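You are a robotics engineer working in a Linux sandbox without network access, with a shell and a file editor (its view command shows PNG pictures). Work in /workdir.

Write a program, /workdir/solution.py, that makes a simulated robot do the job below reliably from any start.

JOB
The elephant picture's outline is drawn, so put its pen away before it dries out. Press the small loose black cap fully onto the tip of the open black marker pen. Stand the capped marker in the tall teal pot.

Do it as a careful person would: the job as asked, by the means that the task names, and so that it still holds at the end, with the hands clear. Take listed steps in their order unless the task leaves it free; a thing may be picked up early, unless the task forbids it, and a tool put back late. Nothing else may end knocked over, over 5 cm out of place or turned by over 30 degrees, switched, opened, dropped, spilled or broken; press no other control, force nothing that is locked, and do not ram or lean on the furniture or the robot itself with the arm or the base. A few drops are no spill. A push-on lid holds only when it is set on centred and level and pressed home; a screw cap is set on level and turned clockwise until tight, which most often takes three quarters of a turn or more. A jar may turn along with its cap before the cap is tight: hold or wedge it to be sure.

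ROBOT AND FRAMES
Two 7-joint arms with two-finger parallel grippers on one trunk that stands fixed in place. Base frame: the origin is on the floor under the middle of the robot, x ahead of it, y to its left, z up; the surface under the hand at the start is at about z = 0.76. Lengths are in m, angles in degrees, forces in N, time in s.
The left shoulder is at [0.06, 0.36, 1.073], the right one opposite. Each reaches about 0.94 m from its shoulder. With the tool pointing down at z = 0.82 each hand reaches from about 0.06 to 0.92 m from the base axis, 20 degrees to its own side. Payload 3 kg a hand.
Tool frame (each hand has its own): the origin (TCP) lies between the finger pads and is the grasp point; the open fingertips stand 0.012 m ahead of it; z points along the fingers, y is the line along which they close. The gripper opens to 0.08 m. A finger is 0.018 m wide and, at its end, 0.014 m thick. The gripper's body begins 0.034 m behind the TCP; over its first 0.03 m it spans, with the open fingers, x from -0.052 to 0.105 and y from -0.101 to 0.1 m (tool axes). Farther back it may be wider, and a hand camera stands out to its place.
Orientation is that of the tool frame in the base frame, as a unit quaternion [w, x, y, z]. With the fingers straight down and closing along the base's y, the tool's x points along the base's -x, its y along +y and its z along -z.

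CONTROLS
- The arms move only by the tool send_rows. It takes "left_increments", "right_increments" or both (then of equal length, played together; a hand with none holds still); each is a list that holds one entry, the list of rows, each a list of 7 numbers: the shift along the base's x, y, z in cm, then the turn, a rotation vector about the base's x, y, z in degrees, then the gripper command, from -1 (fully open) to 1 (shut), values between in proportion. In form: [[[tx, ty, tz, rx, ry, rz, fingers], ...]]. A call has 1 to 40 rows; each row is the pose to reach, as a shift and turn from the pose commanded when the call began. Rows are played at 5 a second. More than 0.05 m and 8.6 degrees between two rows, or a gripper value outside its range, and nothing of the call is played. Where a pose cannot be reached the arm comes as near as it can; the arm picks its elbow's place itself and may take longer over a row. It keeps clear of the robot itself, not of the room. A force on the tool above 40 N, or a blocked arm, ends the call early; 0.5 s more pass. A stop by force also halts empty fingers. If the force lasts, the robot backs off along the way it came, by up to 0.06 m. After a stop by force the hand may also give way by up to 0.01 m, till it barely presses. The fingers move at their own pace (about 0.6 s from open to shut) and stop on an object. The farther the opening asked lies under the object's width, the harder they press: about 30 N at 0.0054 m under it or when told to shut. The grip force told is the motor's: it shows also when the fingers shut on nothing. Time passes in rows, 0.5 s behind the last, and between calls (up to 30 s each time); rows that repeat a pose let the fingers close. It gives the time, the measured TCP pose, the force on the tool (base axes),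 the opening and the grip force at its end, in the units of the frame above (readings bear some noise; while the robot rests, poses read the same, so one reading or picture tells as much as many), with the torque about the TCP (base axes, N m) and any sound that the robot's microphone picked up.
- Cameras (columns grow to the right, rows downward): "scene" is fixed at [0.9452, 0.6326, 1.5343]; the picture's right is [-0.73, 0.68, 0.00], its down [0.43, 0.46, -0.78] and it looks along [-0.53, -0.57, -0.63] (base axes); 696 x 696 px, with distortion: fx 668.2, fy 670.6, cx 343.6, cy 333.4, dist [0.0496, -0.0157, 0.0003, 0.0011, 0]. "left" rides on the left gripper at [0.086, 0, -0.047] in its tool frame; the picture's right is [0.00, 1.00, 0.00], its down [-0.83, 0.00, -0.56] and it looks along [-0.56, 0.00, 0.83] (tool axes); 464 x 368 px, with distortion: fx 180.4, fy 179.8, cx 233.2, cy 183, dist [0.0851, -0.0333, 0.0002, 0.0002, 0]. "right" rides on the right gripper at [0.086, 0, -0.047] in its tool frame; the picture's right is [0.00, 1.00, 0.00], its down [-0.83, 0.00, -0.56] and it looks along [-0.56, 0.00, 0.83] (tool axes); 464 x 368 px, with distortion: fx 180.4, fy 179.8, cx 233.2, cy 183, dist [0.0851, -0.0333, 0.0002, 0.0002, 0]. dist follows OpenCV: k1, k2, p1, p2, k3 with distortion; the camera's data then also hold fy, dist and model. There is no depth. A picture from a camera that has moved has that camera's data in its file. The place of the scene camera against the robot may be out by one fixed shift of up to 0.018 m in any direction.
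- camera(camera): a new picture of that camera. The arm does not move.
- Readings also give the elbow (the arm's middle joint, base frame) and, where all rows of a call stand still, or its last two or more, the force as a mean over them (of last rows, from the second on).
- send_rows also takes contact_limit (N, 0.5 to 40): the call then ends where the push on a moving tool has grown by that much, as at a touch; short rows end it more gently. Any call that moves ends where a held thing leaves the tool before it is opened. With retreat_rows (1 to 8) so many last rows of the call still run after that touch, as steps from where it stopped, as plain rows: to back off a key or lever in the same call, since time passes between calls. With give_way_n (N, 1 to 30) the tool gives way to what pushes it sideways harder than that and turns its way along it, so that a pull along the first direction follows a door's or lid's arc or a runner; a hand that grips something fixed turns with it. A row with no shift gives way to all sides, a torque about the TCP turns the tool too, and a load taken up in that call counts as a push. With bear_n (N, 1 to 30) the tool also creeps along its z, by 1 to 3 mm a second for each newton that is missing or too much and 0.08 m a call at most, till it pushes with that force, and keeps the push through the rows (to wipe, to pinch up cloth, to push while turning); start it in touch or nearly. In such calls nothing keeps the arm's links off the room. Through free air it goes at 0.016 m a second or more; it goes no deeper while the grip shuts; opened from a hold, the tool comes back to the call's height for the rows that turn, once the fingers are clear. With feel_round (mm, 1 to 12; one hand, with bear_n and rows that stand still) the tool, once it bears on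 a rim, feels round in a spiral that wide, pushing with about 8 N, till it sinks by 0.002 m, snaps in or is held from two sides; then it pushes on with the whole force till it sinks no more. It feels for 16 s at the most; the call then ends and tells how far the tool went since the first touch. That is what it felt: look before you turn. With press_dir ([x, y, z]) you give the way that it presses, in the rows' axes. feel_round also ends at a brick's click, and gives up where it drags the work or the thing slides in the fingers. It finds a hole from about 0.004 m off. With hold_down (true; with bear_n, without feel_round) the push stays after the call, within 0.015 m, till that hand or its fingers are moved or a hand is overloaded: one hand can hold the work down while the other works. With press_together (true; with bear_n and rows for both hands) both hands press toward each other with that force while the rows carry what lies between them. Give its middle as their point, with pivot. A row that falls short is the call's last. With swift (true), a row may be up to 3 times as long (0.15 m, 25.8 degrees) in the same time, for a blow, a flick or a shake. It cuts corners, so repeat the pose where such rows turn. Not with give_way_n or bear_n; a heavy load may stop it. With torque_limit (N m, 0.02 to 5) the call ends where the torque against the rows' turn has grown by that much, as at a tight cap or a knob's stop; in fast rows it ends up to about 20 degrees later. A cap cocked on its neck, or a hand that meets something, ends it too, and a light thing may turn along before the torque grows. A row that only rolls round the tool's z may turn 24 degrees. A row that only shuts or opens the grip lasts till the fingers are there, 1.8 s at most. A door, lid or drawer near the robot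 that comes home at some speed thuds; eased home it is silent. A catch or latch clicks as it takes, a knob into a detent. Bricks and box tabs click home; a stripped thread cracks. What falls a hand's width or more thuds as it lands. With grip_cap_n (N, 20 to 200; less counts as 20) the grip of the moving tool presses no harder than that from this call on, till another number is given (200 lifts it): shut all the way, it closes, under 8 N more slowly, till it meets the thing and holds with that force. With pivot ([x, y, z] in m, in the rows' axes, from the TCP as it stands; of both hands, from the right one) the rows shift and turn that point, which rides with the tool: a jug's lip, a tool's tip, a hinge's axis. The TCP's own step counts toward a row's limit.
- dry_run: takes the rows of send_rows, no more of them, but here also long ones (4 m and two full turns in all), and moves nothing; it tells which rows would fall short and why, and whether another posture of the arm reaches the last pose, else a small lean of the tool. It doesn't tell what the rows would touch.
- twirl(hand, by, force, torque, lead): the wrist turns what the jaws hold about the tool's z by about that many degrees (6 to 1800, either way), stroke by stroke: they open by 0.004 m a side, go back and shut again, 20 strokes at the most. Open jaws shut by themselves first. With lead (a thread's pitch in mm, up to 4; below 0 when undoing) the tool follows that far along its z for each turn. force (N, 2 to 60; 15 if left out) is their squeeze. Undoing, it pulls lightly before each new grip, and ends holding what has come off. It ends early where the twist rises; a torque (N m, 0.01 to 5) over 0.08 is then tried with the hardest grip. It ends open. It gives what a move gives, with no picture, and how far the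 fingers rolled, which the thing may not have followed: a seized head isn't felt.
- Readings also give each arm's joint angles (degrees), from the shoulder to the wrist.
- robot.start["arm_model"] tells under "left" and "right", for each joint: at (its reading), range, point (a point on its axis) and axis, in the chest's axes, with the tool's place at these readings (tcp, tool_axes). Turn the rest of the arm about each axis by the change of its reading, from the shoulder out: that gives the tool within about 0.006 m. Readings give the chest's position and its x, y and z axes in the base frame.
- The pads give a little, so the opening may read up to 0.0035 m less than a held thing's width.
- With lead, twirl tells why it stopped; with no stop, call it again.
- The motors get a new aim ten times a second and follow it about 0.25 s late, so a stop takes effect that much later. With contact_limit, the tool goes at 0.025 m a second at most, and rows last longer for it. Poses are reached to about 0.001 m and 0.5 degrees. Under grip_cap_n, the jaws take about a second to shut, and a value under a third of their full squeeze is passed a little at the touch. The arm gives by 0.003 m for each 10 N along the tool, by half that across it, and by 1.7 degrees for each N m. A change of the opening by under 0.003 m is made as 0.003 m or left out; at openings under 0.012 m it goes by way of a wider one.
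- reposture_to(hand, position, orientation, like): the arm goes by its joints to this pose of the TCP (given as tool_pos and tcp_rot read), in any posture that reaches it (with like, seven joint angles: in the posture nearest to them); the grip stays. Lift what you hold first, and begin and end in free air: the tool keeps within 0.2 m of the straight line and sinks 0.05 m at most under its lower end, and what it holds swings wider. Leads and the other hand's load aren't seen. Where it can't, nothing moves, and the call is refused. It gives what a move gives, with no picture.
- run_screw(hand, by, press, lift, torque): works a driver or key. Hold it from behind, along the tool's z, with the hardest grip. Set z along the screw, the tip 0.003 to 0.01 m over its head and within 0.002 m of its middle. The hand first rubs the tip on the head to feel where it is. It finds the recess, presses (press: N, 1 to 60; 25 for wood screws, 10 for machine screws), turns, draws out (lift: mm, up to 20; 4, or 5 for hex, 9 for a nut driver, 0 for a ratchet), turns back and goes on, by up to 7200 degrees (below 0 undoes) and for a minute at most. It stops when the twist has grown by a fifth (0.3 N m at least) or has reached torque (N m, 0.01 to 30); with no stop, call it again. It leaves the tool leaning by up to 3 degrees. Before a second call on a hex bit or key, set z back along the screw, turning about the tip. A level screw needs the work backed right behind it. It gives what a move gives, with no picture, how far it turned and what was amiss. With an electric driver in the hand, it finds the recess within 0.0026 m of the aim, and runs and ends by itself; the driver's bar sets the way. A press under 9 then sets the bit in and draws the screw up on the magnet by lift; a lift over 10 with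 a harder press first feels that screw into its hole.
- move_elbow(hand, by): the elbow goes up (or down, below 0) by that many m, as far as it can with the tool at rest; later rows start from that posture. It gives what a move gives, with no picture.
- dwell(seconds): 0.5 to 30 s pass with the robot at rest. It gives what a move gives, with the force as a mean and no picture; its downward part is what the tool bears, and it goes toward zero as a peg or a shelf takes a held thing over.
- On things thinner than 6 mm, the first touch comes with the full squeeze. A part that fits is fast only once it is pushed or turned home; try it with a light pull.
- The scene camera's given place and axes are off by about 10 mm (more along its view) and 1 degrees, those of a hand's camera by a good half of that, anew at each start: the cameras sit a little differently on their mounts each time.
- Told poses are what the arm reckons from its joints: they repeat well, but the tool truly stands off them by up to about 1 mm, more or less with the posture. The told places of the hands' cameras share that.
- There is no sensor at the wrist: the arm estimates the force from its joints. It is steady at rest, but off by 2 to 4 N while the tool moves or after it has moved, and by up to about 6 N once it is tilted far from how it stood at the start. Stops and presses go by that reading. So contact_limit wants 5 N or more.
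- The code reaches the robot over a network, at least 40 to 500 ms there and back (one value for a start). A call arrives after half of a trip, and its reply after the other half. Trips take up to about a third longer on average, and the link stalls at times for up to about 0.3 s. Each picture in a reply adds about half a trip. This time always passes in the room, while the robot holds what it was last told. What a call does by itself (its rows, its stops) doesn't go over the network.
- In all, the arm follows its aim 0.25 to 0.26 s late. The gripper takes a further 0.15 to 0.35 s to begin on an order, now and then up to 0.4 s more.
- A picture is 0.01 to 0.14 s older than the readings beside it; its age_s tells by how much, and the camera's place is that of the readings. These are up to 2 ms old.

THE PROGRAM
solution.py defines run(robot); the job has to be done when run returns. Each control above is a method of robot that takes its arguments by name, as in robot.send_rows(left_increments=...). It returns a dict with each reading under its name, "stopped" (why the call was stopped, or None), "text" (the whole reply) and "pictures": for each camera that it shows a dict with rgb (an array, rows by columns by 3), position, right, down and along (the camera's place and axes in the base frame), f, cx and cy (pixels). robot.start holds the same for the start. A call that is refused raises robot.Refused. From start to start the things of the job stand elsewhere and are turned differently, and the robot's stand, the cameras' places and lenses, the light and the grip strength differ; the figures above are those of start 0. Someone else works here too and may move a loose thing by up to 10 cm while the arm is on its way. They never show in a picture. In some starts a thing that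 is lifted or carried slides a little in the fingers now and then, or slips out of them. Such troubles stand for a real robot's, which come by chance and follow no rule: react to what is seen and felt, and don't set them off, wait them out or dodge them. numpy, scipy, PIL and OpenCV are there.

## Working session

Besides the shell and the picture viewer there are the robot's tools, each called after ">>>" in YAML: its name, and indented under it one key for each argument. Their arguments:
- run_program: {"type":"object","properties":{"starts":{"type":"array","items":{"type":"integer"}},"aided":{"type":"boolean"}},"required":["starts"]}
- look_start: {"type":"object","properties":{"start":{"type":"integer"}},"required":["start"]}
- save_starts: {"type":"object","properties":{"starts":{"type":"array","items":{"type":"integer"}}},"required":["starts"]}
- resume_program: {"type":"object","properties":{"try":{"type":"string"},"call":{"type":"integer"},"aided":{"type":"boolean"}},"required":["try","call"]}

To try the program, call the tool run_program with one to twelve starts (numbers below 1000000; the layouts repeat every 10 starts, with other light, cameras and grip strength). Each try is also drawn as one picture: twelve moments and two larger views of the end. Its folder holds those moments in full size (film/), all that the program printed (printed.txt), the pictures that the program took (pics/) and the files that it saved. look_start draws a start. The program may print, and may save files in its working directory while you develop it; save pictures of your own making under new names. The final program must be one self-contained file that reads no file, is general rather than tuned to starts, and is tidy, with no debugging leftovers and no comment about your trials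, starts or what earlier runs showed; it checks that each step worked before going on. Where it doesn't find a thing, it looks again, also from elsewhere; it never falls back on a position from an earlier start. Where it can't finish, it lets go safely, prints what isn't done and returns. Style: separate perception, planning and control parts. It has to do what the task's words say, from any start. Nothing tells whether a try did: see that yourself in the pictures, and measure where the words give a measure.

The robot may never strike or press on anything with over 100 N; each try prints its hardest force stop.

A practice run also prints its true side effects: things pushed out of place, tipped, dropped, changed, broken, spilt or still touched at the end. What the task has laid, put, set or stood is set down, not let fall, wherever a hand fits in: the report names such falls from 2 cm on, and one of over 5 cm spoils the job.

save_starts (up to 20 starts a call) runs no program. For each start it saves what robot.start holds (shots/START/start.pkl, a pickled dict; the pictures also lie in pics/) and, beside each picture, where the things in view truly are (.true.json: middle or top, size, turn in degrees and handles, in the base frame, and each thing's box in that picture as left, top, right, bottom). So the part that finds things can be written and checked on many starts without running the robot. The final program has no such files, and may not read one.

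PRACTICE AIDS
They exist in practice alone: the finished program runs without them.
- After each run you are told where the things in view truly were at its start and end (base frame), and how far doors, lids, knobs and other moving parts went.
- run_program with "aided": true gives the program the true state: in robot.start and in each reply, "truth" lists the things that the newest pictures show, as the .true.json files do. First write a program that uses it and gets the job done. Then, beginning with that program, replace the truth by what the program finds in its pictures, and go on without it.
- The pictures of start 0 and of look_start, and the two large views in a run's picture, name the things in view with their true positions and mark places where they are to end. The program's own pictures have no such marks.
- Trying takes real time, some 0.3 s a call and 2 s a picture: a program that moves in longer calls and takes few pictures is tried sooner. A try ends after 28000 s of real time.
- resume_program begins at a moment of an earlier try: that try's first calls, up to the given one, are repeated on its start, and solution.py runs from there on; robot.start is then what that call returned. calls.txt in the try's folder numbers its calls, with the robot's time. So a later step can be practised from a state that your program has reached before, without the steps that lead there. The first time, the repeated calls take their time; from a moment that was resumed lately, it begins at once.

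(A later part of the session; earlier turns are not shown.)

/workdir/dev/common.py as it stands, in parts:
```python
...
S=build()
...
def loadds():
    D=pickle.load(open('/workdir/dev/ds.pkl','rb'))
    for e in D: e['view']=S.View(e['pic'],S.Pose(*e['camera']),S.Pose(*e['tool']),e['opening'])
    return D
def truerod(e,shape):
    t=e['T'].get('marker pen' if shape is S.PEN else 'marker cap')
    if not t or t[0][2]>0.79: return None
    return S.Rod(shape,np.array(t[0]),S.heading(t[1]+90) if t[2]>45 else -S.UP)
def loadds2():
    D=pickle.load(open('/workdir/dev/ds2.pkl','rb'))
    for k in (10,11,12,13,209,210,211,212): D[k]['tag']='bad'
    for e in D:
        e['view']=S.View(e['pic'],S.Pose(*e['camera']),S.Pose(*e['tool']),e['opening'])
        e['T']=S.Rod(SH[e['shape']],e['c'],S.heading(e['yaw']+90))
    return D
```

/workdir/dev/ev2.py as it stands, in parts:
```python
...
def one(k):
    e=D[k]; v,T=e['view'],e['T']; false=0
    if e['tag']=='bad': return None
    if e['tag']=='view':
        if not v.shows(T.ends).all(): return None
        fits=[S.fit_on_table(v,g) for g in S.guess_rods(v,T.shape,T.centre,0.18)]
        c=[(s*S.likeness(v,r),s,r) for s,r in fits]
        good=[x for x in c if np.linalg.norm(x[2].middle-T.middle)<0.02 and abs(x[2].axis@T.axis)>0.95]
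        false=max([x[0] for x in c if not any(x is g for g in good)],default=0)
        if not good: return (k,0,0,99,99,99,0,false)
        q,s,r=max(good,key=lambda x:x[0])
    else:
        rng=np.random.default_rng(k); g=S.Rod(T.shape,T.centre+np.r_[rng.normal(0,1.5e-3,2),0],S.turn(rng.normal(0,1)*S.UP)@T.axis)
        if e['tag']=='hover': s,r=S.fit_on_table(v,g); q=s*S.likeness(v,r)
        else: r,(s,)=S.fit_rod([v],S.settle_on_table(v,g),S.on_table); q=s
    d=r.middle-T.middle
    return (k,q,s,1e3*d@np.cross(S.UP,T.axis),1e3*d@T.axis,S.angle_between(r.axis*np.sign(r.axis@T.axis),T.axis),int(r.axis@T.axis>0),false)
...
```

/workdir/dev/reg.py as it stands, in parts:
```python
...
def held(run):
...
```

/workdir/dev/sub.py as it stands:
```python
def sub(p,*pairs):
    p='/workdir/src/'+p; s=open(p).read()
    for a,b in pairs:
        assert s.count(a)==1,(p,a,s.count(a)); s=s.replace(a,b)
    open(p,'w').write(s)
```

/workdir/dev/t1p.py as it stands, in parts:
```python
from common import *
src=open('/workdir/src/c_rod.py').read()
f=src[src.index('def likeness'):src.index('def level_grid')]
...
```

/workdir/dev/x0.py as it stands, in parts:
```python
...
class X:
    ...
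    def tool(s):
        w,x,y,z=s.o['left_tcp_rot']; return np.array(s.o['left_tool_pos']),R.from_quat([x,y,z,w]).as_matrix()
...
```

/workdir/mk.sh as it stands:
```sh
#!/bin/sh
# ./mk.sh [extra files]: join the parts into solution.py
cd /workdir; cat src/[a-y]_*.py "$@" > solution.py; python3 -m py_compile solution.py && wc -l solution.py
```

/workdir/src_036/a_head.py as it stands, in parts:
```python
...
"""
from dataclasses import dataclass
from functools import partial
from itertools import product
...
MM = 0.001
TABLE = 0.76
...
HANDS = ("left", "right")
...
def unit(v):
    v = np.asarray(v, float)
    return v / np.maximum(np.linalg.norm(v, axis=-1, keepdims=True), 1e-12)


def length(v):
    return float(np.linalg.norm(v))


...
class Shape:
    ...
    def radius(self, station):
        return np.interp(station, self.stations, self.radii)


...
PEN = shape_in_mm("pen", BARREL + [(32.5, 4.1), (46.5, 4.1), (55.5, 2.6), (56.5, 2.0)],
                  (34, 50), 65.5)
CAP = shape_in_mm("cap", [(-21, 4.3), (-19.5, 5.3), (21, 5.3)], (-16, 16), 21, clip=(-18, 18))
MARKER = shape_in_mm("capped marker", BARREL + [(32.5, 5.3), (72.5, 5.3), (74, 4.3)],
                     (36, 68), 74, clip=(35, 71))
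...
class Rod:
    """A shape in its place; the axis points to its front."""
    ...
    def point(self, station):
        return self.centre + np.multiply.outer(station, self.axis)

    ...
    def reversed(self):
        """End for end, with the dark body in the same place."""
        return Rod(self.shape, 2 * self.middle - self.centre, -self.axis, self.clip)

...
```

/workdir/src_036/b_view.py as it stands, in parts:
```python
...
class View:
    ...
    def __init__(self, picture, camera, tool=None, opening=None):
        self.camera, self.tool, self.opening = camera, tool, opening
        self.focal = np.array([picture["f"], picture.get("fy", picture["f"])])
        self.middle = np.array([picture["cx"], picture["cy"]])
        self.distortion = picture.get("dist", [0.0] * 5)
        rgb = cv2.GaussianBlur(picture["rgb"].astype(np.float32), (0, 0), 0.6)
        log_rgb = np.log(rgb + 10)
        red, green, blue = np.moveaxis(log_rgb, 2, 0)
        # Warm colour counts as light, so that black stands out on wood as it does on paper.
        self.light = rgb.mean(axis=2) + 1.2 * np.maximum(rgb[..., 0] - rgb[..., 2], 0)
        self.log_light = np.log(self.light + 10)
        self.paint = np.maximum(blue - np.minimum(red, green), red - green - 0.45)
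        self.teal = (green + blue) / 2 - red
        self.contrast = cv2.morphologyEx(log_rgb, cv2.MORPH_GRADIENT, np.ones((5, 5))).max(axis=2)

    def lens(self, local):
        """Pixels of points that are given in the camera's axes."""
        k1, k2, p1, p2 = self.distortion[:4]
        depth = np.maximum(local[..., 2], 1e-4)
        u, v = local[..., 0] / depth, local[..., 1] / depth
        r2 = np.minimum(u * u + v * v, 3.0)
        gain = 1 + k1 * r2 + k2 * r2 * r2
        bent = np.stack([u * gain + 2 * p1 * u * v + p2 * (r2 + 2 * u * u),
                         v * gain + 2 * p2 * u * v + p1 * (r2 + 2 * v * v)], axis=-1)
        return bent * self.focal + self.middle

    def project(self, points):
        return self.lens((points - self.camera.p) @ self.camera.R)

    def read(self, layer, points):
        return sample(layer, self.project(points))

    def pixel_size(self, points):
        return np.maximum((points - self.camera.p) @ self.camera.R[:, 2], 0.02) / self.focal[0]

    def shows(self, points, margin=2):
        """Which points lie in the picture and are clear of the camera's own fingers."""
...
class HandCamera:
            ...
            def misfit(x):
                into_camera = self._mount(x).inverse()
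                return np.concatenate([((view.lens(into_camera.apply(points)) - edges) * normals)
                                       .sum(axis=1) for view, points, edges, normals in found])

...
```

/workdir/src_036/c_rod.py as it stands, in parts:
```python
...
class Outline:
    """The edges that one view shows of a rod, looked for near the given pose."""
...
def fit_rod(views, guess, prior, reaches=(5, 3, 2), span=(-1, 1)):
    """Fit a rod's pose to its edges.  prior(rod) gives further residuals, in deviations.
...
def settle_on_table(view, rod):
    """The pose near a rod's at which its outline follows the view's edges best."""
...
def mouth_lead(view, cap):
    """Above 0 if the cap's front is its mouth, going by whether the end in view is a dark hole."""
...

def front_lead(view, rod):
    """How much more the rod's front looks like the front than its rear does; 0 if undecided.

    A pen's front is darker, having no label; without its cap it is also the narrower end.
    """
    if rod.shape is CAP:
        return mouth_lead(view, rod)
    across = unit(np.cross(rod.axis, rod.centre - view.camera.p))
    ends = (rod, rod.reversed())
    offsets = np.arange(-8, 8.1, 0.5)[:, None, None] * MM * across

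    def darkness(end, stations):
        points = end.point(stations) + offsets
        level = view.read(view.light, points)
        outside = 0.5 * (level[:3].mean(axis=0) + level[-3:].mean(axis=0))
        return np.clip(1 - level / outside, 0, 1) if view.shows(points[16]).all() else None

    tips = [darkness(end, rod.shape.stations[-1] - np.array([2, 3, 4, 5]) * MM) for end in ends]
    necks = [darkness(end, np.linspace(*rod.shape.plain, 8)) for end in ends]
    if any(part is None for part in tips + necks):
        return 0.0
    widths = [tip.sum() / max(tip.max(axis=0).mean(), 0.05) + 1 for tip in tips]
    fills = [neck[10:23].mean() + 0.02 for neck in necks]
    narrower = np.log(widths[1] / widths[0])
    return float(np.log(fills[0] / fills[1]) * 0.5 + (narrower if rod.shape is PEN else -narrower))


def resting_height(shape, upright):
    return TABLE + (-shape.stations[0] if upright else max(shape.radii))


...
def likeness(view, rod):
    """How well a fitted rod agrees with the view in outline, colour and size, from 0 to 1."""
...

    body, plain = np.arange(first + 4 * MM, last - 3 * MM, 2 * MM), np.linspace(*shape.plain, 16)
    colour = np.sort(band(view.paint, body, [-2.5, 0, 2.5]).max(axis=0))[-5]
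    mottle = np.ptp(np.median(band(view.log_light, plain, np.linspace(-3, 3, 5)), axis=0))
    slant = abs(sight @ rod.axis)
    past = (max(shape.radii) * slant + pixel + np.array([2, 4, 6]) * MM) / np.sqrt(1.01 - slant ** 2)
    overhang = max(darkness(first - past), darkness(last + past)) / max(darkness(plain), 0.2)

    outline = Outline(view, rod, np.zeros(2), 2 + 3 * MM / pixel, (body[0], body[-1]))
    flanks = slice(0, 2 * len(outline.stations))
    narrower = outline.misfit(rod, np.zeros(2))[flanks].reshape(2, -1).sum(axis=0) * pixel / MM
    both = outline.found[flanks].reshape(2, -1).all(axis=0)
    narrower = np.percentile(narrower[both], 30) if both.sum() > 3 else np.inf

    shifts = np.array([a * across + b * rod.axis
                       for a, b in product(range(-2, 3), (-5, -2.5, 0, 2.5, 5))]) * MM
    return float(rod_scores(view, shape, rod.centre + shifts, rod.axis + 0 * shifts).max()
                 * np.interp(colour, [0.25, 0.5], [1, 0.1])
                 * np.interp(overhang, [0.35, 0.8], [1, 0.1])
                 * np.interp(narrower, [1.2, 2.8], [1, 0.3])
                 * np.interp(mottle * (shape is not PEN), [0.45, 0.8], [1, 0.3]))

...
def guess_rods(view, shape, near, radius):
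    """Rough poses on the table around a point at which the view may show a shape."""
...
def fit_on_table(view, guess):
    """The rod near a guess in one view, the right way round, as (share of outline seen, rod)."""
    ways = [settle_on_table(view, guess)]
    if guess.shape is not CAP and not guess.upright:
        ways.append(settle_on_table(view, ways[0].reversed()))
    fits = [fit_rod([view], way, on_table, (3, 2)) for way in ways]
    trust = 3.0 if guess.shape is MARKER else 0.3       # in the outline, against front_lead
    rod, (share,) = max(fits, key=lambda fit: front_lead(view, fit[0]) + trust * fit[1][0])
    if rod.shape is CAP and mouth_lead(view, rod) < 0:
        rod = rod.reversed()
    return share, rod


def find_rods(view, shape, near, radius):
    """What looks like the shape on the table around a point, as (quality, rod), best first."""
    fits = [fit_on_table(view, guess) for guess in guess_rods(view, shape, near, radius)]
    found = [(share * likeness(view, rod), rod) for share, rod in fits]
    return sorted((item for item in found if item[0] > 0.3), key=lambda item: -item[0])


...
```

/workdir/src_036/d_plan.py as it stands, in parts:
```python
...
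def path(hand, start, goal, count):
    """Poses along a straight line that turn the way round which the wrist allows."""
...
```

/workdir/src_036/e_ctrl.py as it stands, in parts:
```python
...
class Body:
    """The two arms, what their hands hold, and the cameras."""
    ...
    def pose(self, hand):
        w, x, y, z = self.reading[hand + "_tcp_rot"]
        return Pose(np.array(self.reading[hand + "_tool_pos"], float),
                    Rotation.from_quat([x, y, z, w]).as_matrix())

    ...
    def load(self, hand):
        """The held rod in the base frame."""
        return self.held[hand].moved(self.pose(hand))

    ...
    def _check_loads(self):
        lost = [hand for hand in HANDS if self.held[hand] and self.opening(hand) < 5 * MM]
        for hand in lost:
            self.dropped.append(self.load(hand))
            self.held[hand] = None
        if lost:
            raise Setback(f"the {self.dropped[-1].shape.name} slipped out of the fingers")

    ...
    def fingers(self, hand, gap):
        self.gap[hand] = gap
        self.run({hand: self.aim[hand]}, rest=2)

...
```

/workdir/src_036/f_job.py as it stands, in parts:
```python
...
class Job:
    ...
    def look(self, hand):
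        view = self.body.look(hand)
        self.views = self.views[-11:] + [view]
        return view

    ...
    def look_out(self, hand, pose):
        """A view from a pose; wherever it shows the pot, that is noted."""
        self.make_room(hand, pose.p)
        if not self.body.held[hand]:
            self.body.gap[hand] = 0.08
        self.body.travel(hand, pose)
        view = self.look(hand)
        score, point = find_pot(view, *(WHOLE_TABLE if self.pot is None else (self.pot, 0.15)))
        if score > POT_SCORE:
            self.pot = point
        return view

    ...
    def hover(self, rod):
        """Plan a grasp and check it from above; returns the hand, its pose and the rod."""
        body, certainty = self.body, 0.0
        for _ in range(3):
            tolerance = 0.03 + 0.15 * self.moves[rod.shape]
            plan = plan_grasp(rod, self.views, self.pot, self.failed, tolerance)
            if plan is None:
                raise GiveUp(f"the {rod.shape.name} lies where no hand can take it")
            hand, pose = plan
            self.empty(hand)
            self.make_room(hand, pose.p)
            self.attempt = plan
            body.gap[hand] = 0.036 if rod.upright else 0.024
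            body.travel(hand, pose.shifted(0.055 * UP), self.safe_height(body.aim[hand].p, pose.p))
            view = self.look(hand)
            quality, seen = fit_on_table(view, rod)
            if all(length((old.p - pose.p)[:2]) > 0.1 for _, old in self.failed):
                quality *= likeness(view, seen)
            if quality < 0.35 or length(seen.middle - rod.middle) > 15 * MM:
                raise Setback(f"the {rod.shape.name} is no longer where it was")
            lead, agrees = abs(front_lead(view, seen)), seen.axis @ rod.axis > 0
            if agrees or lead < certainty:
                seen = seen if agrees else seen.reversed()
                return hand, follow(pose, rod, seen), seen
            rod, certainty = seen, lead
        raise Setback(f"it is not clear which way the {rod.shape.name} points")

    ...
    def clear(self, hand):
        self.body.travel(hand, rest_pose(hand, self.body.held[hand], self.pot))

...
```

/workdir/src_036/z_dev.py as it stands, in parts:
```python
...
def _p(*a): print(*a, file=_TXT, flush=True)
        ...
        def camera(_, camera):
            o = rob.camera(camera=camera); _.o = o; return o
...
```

```bash
cd /workdir/dev; cat sub.py; python3 - <<'EOF'
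from sub import sub
sub('a_head.py',("from dataclasses import dataclass\n","from copy import copy\nfrom dataclasses import dataclass\n"))
sub('b_view.py',
("""        # Warm colour counts as light, so that black stands out on wood as it does on paper.
        self.light = rgb.mean(axis=2) + 1.2 * np.maximum(rgb[..., 0] - rgb[..., 2], 0)
        self.log_light = np.log(self.light + 10)
""","""        self.grey, self.warmth = rgb.mean(axis=2), np.maximum(rgb[..., 0] - rgb[..., 2], 0)
"""),
("""np.ones((5, 5))).max(axis=2)

""","""np.ones((5, 5))).max(axis=2)
        self.weigh_warmth(1.2)

    def weigh_warmth(self, weight):
        \"\"\"Let warm colour count as light, so that black stands out on wood as it does on paper.\"\"\"
        self.light = self.grey + weight * self.warmth
        self.log_light = np.log(self.light + 10)

    def tuned_to(self, shape):
        \"\"\"The view for a shape on the table: wood has to be lighter even than a barrel's label.\"\"\"
        view = copy(self)
        if shape is not CAP:
            view.weigh_warmth(3.5)
        return view

"""))
s=open('../src/c_rod.py').read()
a=s.index('def front_lead'); b=s.index('def resting_height')
s=s[:a]+'''def seen_widths(view, rod):
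    """The stations at which the view shows both flanks of a rod, and its width at each."""
    outline = Outline(view, rod, np.zeros(2), 1.5 + 2.5 * MM / view.pixel_size(rod.centre), (-1, 1))
    stations, flanks = outline.stations, slice(0, 2 * len(outline.stations))
    narrower = outline.misfit(rod, np.zeros(2))[flanks].reshape(2, -1).sum(axis=0)
    widths = 2 * rod.shape.radius(stations) - narrower * view.pixel_size(rod.point(stations))
    both = outline.found[flanks].reshape(2, -1).all(axis=0)
    return stations[both], widths[both]


def front_lead(view, rod):
    """How much more the rod's front looks like the front than its rear does; 0 if undecided.

    The bare pen is narrower at its front than at its rear, the capped one wider.
    """
    shape = rod.shape
    if shape is CAP:
        return mouth_lead(view, rod)
    stations, widths = seen_widths(view, rod)
    front = stations > shape.plain[0]
    rear = shape.stations[0] + shape.stations[-1] - stations > shape.plain[0]
    if min(front.sum(), rear.sum()) < 3:
        return 0.0
    wider = np.clip((widths - np.median(widths)) / MM, -3, 3)
    return float(wider[front].mean() - wider[rear].mean()) * (-1 if shape is PEN else 1)


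'''+s[b:]
open('../src/c_rod.py','w').write(s)
sub('c_rod.py',
("""    outline = Outline(view, rod, np.zeros(2), 2 + 3 * MM / pixel, (body[0], body[-1]))
    flanks = slice(0, 2 * len(outline.stations))
    narrower = outline.misfit(rod, np.zeros(2))[flanks].reshape(2, -1).sum(axis=0) * pixel / MM
    both = outline.found[flanks].reshape(2, -1).all(axis=0)
    narrower = np.percentile(narrower[both], 30) if both.sum() > 3 else np.inf
""","""    stations, widths = seen_widths(view, rod)
    narrower = (2 * shape.radius(stations) - widths)[(stations >= body[0]) & (stations <= body[-1])]
    narrower = np.percentile(narrower, 30) / MM if len(narrower) > 3 else np.inf
"""),
("""    trust = 3.0 if guess.shape is MARKER else 0.3       # in the outline, against front_lead
    rod, (share,) = max(fits, key=lambda fit: front_lead(view, fit[0]) + trust * fit[1][0])
""","""    rod, (share,) = max(fits, key=lambda fit: front_lead(view, fit[0]) + 5 * fit[1][0])
"""),
("""best first.\"\"\"
    fits = [fit_on_table""","""best first.\"\"\"
    view = view.tuned_to(shape)
    fits = [fit_on_table"""))
sub('f_job.py',
("""            view = self.look(hand)
            quality, seen = fit_on_table(view, rod)
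            if all(length((old.p - pose.p)[:2]) > 0.1 for _, old in self.failed):
""","""            view = self.look(hand).tuned_to(rod.shape)
            quality, seen = fit_on_table(view, rod)
            first_try = all(length((old.p - pose.p)[:2]) > 0.1 for _, old in self.failed)
            if first_try and view.shows(seen.ends).all():
"""),
("if agrees or lead < certainty:","if agrees or lead <= certainty:"),
("""        view = self.look(hand)
        seen, (share,) = fit_rod([view], rod if""","""        view = self.look(hand).tuned_to(rod.shape)
        seen, (share,) = fit_rod([view], rod if"""))
s=open('ev2.py').read()
s=s.replace("v,T=e['view'],e['T']; false=0","T=e['T']; v=e['view'].tuned_to(T.shape); false=0").replace("q=s*S.likeness(v,r)\n        else","q=s*(S.likeness(v,r) if v.shows(r.ends).all() else 1)\n        else")
open('ev2.py','w').write(s)
EOF
export OMP_NUM_THREADS=1 OPENBLAS_NUM_THREADS=1; python3 ev2.py v; python3 reg.py cv
```

```text
def sub(p,*pairs):
    p='/workdir/src/'+p; s=open(p).read()
    for a,b in pairs:
        assert s.count(a)==1,(p,a,s.count(a)); s=s.replace(a,b)
    open(p,'w').write(s)
view pen 117 miss 1 q pct [0.4  0.73 0.88] aside [0.7  1.86 3.3 ] along [0.69 1.62 2.53] ang [0.85 2.35] flipped 8 false [0.27 0.28 0.33 0.55 0.69]
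view capped marker 90 miss 1 q pct [0.46 0.71 0.91] aside [0.8  1.87 5.16] along [0.63 1.71 2.84] ang [0.87 1.76] flipped 2 false [0.3  0.3  0.33 0.42 0.53]
hover pen 39 miss 0 q pct [0.63 0.76 0.85] aside [0.62 1.58 1.95] along [0.67 1.6  2.97] ang [0.89 1.2 ] flipped 1 false [0. 0. 0. 0. 0.]
hover capped marker 33 miss 0 q pct [0.51 0.66 0.92] aside [0.66 1.8  2.08] along [1.06 4.38 6.17] ang [0.74 1.3 ] flipped 0 false [0. 0. 0. 0. 0.]
down pen 35 miss 0 q pct [0.74 0.77 0.87] aside [0.6  1.66 1.85] along [0.6  1.57 2.83] ang [0.87 1.2 ] flipped 0 false [0. 0. 0. 0. 0.]
down capped marker 23 miss 0 q pct [0.66 0.78 0.96] aside [0.72 1.75 2.16] along [1.97 5.05 7.09] ang [0.97 1.41] flipped 0 false [0. 0. 0. 0. 0.]
912047 view pen [ 2.    0.67  0.77  0.76 -2.53  0.35  0.    0.12]
912047 view pen [6.   0.89 0.89 3.3  0.46 0.32 1.   0.07]
950001 view pen [20.    0.67  0.82 -2.02 -1.22  0.53  0.    0.01]
950002 view pen [24.    0.65  0.79 -2.01 -1.21  0.35  0.    0.09]
950003 view pen [47.    0.67  0.82  0.32  0.86  0.6   0.    0.01]
950004 view pen [74.    0.8   0.8  -0.86  0.88  0.35  0.    0.03]
950005 view cap [88.    0.46  0.73  3.48  0.49  1.76  1.    0.24]
950011 view pen [139.     0.4    0.65  -0.    -2.14   1.16   0.     0.2 ]
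950016 view pen [154.     0.63   0.84  -0.85  -2.2    0.55   0.     0.13]
950016 view cap [159.     0.94   1.     0.71   1.28   1.54   0.     0.02]
950017 view pen [187.     0.62   0.68  -0.85  -0.21   1.45   0.     0.2 ]
950017 view cap [198.     0.52   0.55   5.16  -0.36   0.47   1.     0.04]
950018 hover pen [217.     0.63   0.64  -0.07   1.21   1.2    0.     0.  ]
950019 view pen [243.     0.95   0.95  -0.32   0.02   0.27   1.     0.55]
950019 view cap [256.     0.56   0.81  -1.67   2.22   0.08   0.     0.  ]
950020 view pen [280.     0.92   0.92   0.24  -0.82   0.29   1.     0.69]
950020 view cap [298.     0.75   0.77  -0.98   0.22   0.54   1.     0.53]
950022 view cap [320.     1.     1.    -1.01  -0.05   0.23   1.     0.42]
calib q [0.62 0.86 0.98 1.   1.  ] mount diff [0. 0. 0. 0. 0.]
 pen places [[2], [2], [4], [2], [3], [3], [13], [6], [10], [2, 177, 340], [9], [4]]
 cap places [[1, 221, 587, 573], [1, 222, 212, 441], [2, 581, 216, 256], [1, 542], [3, 570], [1, 582, 215], [4, 217, 217, 573, 174], [3, 584], [2, 210, 219, 542], [2], [0, 580, 220, 539], [2, 542, 448, 209]]
cap views 47 q [0. 0. 1. 1. 1.] low [113 120 149 154 155 158 159 160] false [0.14 0.14 0.16 0.17 0.18 0.37 0.47 0.51]
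```

```bash
cd /workdir/dev; export OMP_NUM_THREADS=1 OPENBLAS_NUM_THREADS=1
cat > t3.py <<'EOF'
from common import *
from multiprocessing import Pool
import os
D=loadds2(); MM=1e-3
for e in loadds():
    T=truerod(e,S.PEN)
    if T is not None and e['run'][0]=='5' and np.linalg.norm(T.centre-e['view'].camera.p)<0.33:
        D.append(dict(e,T=T,tag='view' if e['view'].tool.p[2]>0.86 else 'hover',nom=1))
def fits(k):
    e=D[k]; T=e['T']; v=e['view'].tuned_to(T.shape)
    if e['tag'] not in('view','hover') or (e['tag']=='view' and not v.shows(T.ends).all()): return None
    if e['tag']=='view':
        G=[g for g in S.guess_rods(v,T.shape,T.centre,0.1) if np.linalg.norm(g.middle-T.middle)<0.025 and abs(g.axis@T.axis)>0.95]
    else: G=[T,T.reversed()]
    out=[]
    for g in G[:2 if e['tag']=='hover' else 1]:
        a=S.settle_on_table(v,g); b=S.settle_on_table(v,a.reversed())
        F=[S.fit_rod([v],x,S.on_table,(3,2)) for x in (a,b)]; F.sort(key=lambda f:-f[0].axis@T.axis)
        out.append((k,[(f[0].centre,f[0].axis,f[1][0]) for f in F]))
    return out
if not os.path.exists('/tmp/fits.pkl'): pickle.dump([x for r in Pool(2).map(fits,range(len(D))) if r for x in r],open('/tmp/fits.pkl','wb'))
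F=pickle.load(open('/tmp/fits.pkl','rb'))
def taper(v,rod,r0,r1,med=False,clip=3):
    sh=rod.shape; o=S.Outline(v,rod,np.zeros(2),r0+r1*MM/v.pixel_size(rod.centre),(-1,1)); n=len(o.stations); s=o.stations
    w=2*sh.radius(s)-o.misfit(rod,np.zeros(2))[:2*n].reshape(2,-1).sum(0)*v.pixel_size(rod.point(s)); ok=o.found[:2*n].reshape(2,-1).all(0)
    mid=sh.stations[0]+sh.stations[-1]; front=ok&(s>sh.plain[0]); rear=ok&(mid-s>sh.plain[0])
    if front.sum()<3 or rear.sum()<3: return 0
    w=np.clip((w-np.median(w[ok]))/MM,-clip,clip); f=np.median if med else np.mean
    return (f(w[front])-f(w[rear]))*(-1 if sh is S.PEN else 1)
def label(v,rod):
    ac=S.unit(np.cross(rod.axis,rod.centre-v.camera.p)); off=np.arange(-3,3.1,1)[:,None,None]*MM*ac; st=np.linspace(*rod.shape.plain,8); x=[]
    for end in (rod,rod.reversed()):
        if not v.shows(end.point(st)).all(): return 0
        x.append(v.read(v.log_light,end.point(st)+off).mean())
    return x[1]-x[0]
def feat(x):
    k,fs=x; e=D[k]; sh=e['T'].shape; v=e['view'].tuned_to(sh); o=[]
    for c,a,s in fs:
        r=S.Rod(sh,c,a); o.append([s,label(v,r),taper(v,r,1,2),taper(v,r,1.5,2.5),taper(v,r,1,1.5),taper(v,r,1,2,True),taper(v,r,1,2,clip=1.5)])
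    return [k,sh is S.PEN,e['tag']=='hover','nom' in e,*(np.array(o[0])-o[1])]
R=np.array(Pool(2).map(feat,F),float)
for pen in (1,0):
  for h in (0,1):
    A=R[(R[:,1]==pen)&(R[:,2]==h)]; s,l,t1,t2,t3,tm,tc=A[:,4:].T
    print('pen' if pen else 'marker','hover' if h else 'view',len(A),'nominal',A[:,3].sum())
    for n,x in (('share',s),('label',l),('t 1,2',t1),('t1.5,2.5',t2),('t 1,1.5',t3),('median',tm),('clip1.5',tc),('t1+5s',t1+5*s),('t1+5s+2l',t1+5*s+2*l),('t3+5s',t3+5*s),('t3+10s',t3+10*s),('t3+5s+2l',t3+5*s+2*l)): print('   ',n,(x<=0).sum(),np.sort(x)[:5],np.median(x).round(2))
EOF
python3 t3.py
```

```text
pen view 131 nominal 14.0
    share 4 [-0.02 -0.01  0.    0.    0.01] 0.08
    label 11 [-1.03 -0.52 -0.38 -0.33 -0.33] 0.56
    t 1,2 2 [-0.48 -0.38  0.59  0.84  1.52] 3.97
    t1.5,2.5 10 [-2.84 -2.74 -1.83 -0.82 -0.78] 4.14
    t 1,1.5 2 [-0.22 -0.01  1.22  1.36  1.65] 3.7
    median 4 [-2.97 -2.88 -1.13 -0.28  0.17] 4.65
    clip1.5 2 [-0.58 -0.03  0.07  0.2   0.44] 2.44
    t1+5s 2 [-0.44 -0.16  0.85  0.95  1.67] 4.41
    t1+5s+2l 0 [0.21 0.88 0.92 1.9  2.06] 5.2
    t3+5s 0 [0.   0.03 1.5  1.7  1.76] 4.14
    t3+10s 0 [0.07 0.22 1.65 1.87 2.18] 4.53
    t3+5s+2l 0 [0.69 1.08 1.25 1.69 2.26] 4.95
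pen hover 98 nominal 20.0
    share 0 [0.03 0.05 0.05 0.07 0.07] 0.15
    label 4 [-0.38 -0.37 -0.19 -0.17  0.26] 0.78
    t 1,2 0 [2.03 2.03 2.4  2.41 2.47] 3.34
    t1.5,2.5 2 [-2.96 -2.91  0.63  0.64  1.79] 3.28
    t 1,1.5 0 [1.43 1.85 1.98 1.98 2.2 ] 3.16
    median 0 [1.58 1.59 1.63 1.65 1.65] 3.58
    clip1.5 0 [0.53 0.53 1.27 1.3  1.34] 2.28
    t1+5s 0 [2.87 2.87 2.91 2.99 3.01] 4.11
    t1+5s+2l 0 [2.77 3.22 3.55 3.81 3.89] 5.57
    t3+5s 0 [1.76 2.18 2.5  2.57 2.91] 3.96
    t3+10s 0 [2.09 2.51 3.01 3.16 3.22] 4.8
    t3+5s+2l 0 [2.75 3.19 3.33 3.4  3.46] 5.42
marker view 90 nominal 0.0
    share 13 [-0.16 -0.12 -0.09 -0.08 -0.01] 0.11
    label 36 [-0.5  -0.48 -0.43 -0.42 -0.4 ] 0.11
    t 1,2 3 [-1.53 -0.9  -0.08  0.18  0.53] 3.54
    t1.5,2.5 2 [-0.89 -0.05  0.16  0.98  1.14] 4.19
    t 1,1.5 4 [-1.48 -0.86 -0.14 -0.08  0.2 ] 3.12
    median 4 [-1.59 -1.24 -0.4  -0.08  0.16] 3.78
    clip1.5 3 [-1.31 -1.03 -0.29  0.13  0.32] 2.75
    t1+5s 3 [-2.34 -0.9  -0.15  0.18  0.56] 3.91
    t1+5s+2l 1 [-0.93  0.13  1.11  1.12  1.36] 4.16
    t3+5s 4 [-2.29 -0.86 -0.14 -0.02  0.2 ] 3.59
    t3+10s 4 [-3.1  -0.86 -0.47 -0.21  0.2 ] 3.97
    t3+5s+2l 1 [-0.88  0.17  0.78  1.11  1.14] 3.76
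marker hover 66 nominal 0.0
    share 2 [-0.06 -0.06  0.    0.02  0.03] 0.14
    label 34 [-0.83 -0.83 -0.64 -0.63 -0.55] 0.0
    t 1,2 0 [1.06 1.06 1.73 1.8  1.81] 4.02
    t1.5,2.5 0 [1.59 1.59 1.8  2.01 2.41] 4.92
    t 1,1.5 0 [0.43 0.43 0.9  1.02 1.03] 3.15
    median 0 [1.29 1.31 1.31 1.82 2.12] 4.13
    clip1.5 0 [1.06 1.06 1.28 1.31 1.46] 2.85
    t1+5s 0 [0.73 0.73 1.82 1.9  2.56] 4.72
    t1+5s+2l 0 [1.83 1.83 2.7  2.84 2.88] 4.54
    t3+5s 0 [0.1  0.1  0.92 1.44 1.77] 3.87
    t3+10s 2 [-0.22 -0.22  0.93  1.6   2.44] 4.66
    t3+5s+2l 0 [1.82 1.82 2.02 2.35 2.36] 3.65
```

```bash
cd /workdir/dev; python3 - <<'EOF'
from sub import sub
sub('c_rod.py',("1.5 + 2.5 * MM / view.pixel_size(rod.centre)","1 + 2 * MM / view.pixel_size(rod.centre)"))
EOF
export OMP_NUM_THREADS=1 OPENBLAS_NUM_THREADS=1; python3 ev2.py v; python3 reg.py cv
```

```text
view pen 117 miss 0 q pct [0.61 0.77 0.88] aside [0.7  1.86 3.3 ] along [0.67 1.58 2.2 ] ang [0.82 2.35] flipped 2 false [0.27 0.28 0.33 0.55 0.69]
view capped marker 90 miss 2 q pct [0.43 0.71 0.91] aside [0.8  1.87 3.48] along [0.63 1.71 2.84] ang [0.9  2.28] flipped 3 false [0.3  0.32 0.33 0.42 0.53]
hover pen 39 miss 0 q pct [0.71 0.77 0.85] aside [0.62 1.58 1.95] along [0.67 1.61 2.97] ang [0.81 1.14] flipped 0 false [0. 0. 0. 0. 0.]
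hover capped marker 33 miss 0 q pct [0.51 0.66 0.92] aside [0.66 1.8  2.08] along [1.06 4.38 6.17] ang [0.74 1.3 ] flipped 0 false [0. 0. 0. 0. 0.]
down pen 35 miss 0 q pct [0.74 0.77 0.87] aside [0.6  1.66 1.85] along [0.6  1.57 2.83] ang [0.87 1.2 ] flipped 0 false [0. 0. 0. 0. 0.]
down capped marker 23 miss 0 q pct [0.66 0.78 0.96] aside [0.72 1.75 2.16] along [1.97 5.05 7.09] ang [0.97 1.41] flipped 0 false [0. 0. 0. 0. 0.]
912047 view pen [6.   0.89 0.89 3.3  0.46 0.32 1.   0.07]
950005 view cap [88.    0.46  0.73  3.48  0.49  1.76  1.    0.24]
950016 view pen [154.     0.63   0.84  -0.85  -2.2    0.55   0.     0.13]
950016 view cap [159.     0.94   1.     0.71   1.28   1.54   0.     0.02]
950017 view pen [187.     0.63   0.68  -0.85  -0.21   1.45   0.     0.2 ]
950017 view cap [198.     0.43   0.71   2.5   -0.31   2.28   0.     0.04]
950019 view pen [243.     0.95   0.95  -0.32   0.02   0.27   1.     0.55]
950019 view cap [256.     0.56   0.81  -1.67   2.22   0.08   0.     0.  ]
950020 view pen [280.     0.92   0.92   0.24  -0.82   0.29   1.     0.69]
950020 view cap [298.     0.75   0.77  -0.98   0.22   0.54   1.     0.53]
950022 view cap [320.     1.     1.    -1.01  -0.05   0.23   1.     0.42]
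calib q [0.62 0.86 0.98 1.   1.  ] mount diff [0. 0. 0. 0. 0.]
 pen places [[2], [2], [4], [2], [3], [3], [13], [6], [10], [2, 177, 340], [9], [4]]
 cap places [[1, 221, 587, 573], [1, 222, 212, 441], [2, 581, 216, 256], [1, 542], [3, 570], [1, 582, 215], [4, 217, 217, 573, 174], [3, 584], [2, 210, 219, 542], [2], [0, 580, 220, 539], [2, 542, 448, 209]]
cap views 47 q [0. 0. 1. 1. 1.] low [113 120 149 154 155 158 159 160] false [0.14 0.15 0.16 0.17 0.19 0.37 0.47 0.51]
```

```bash
cd /workdir; cat >> src/z_fault.py <<'EOF'
if _F == 13:
    # up to three drops at random moments of carrying
    _rng = np.random.default_rng(_START); _drops = []; _busy = []
    _pl3 = Body._play
    def _play3(self, paths, options):
        r = _pl3(self, paths, options)
        names = {f.name for f in traceback.extract_stack()}
        if _busy or len(_drops) >= 3 or names & {'slide_on', 'press', 'relax', 'withdraw', 'peel_off', 'grip', 'check_release'} or all(self.held[h] and self.held[h].shape is MARKER for h in HANDS): return r
        for hand in paths:
            h = self.held[hand]
            if h and self.pose(hand).p[2] > TABLE + 0.05 and _rng.random() < {PEN: 0.06, CAP: 0.16, MARKER: 0.13}[h.shape]:
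                _drops.append(1); _busy.append(1); _p('   FAULT drop', h.shape.name, self.pose(hand).p * 1000)
                self.held[hand] = None
                try: self.fingers(hand, 0.03); self.fingers(hand, 0)
                finally: _busy.clear()
                self.held[hand] = h; self._check_loads()
        return r
    Body._play = _play3
EOF
./mk.sh src/z_dev.py src/z_fault.py
```

```text
1968 solution.py
```

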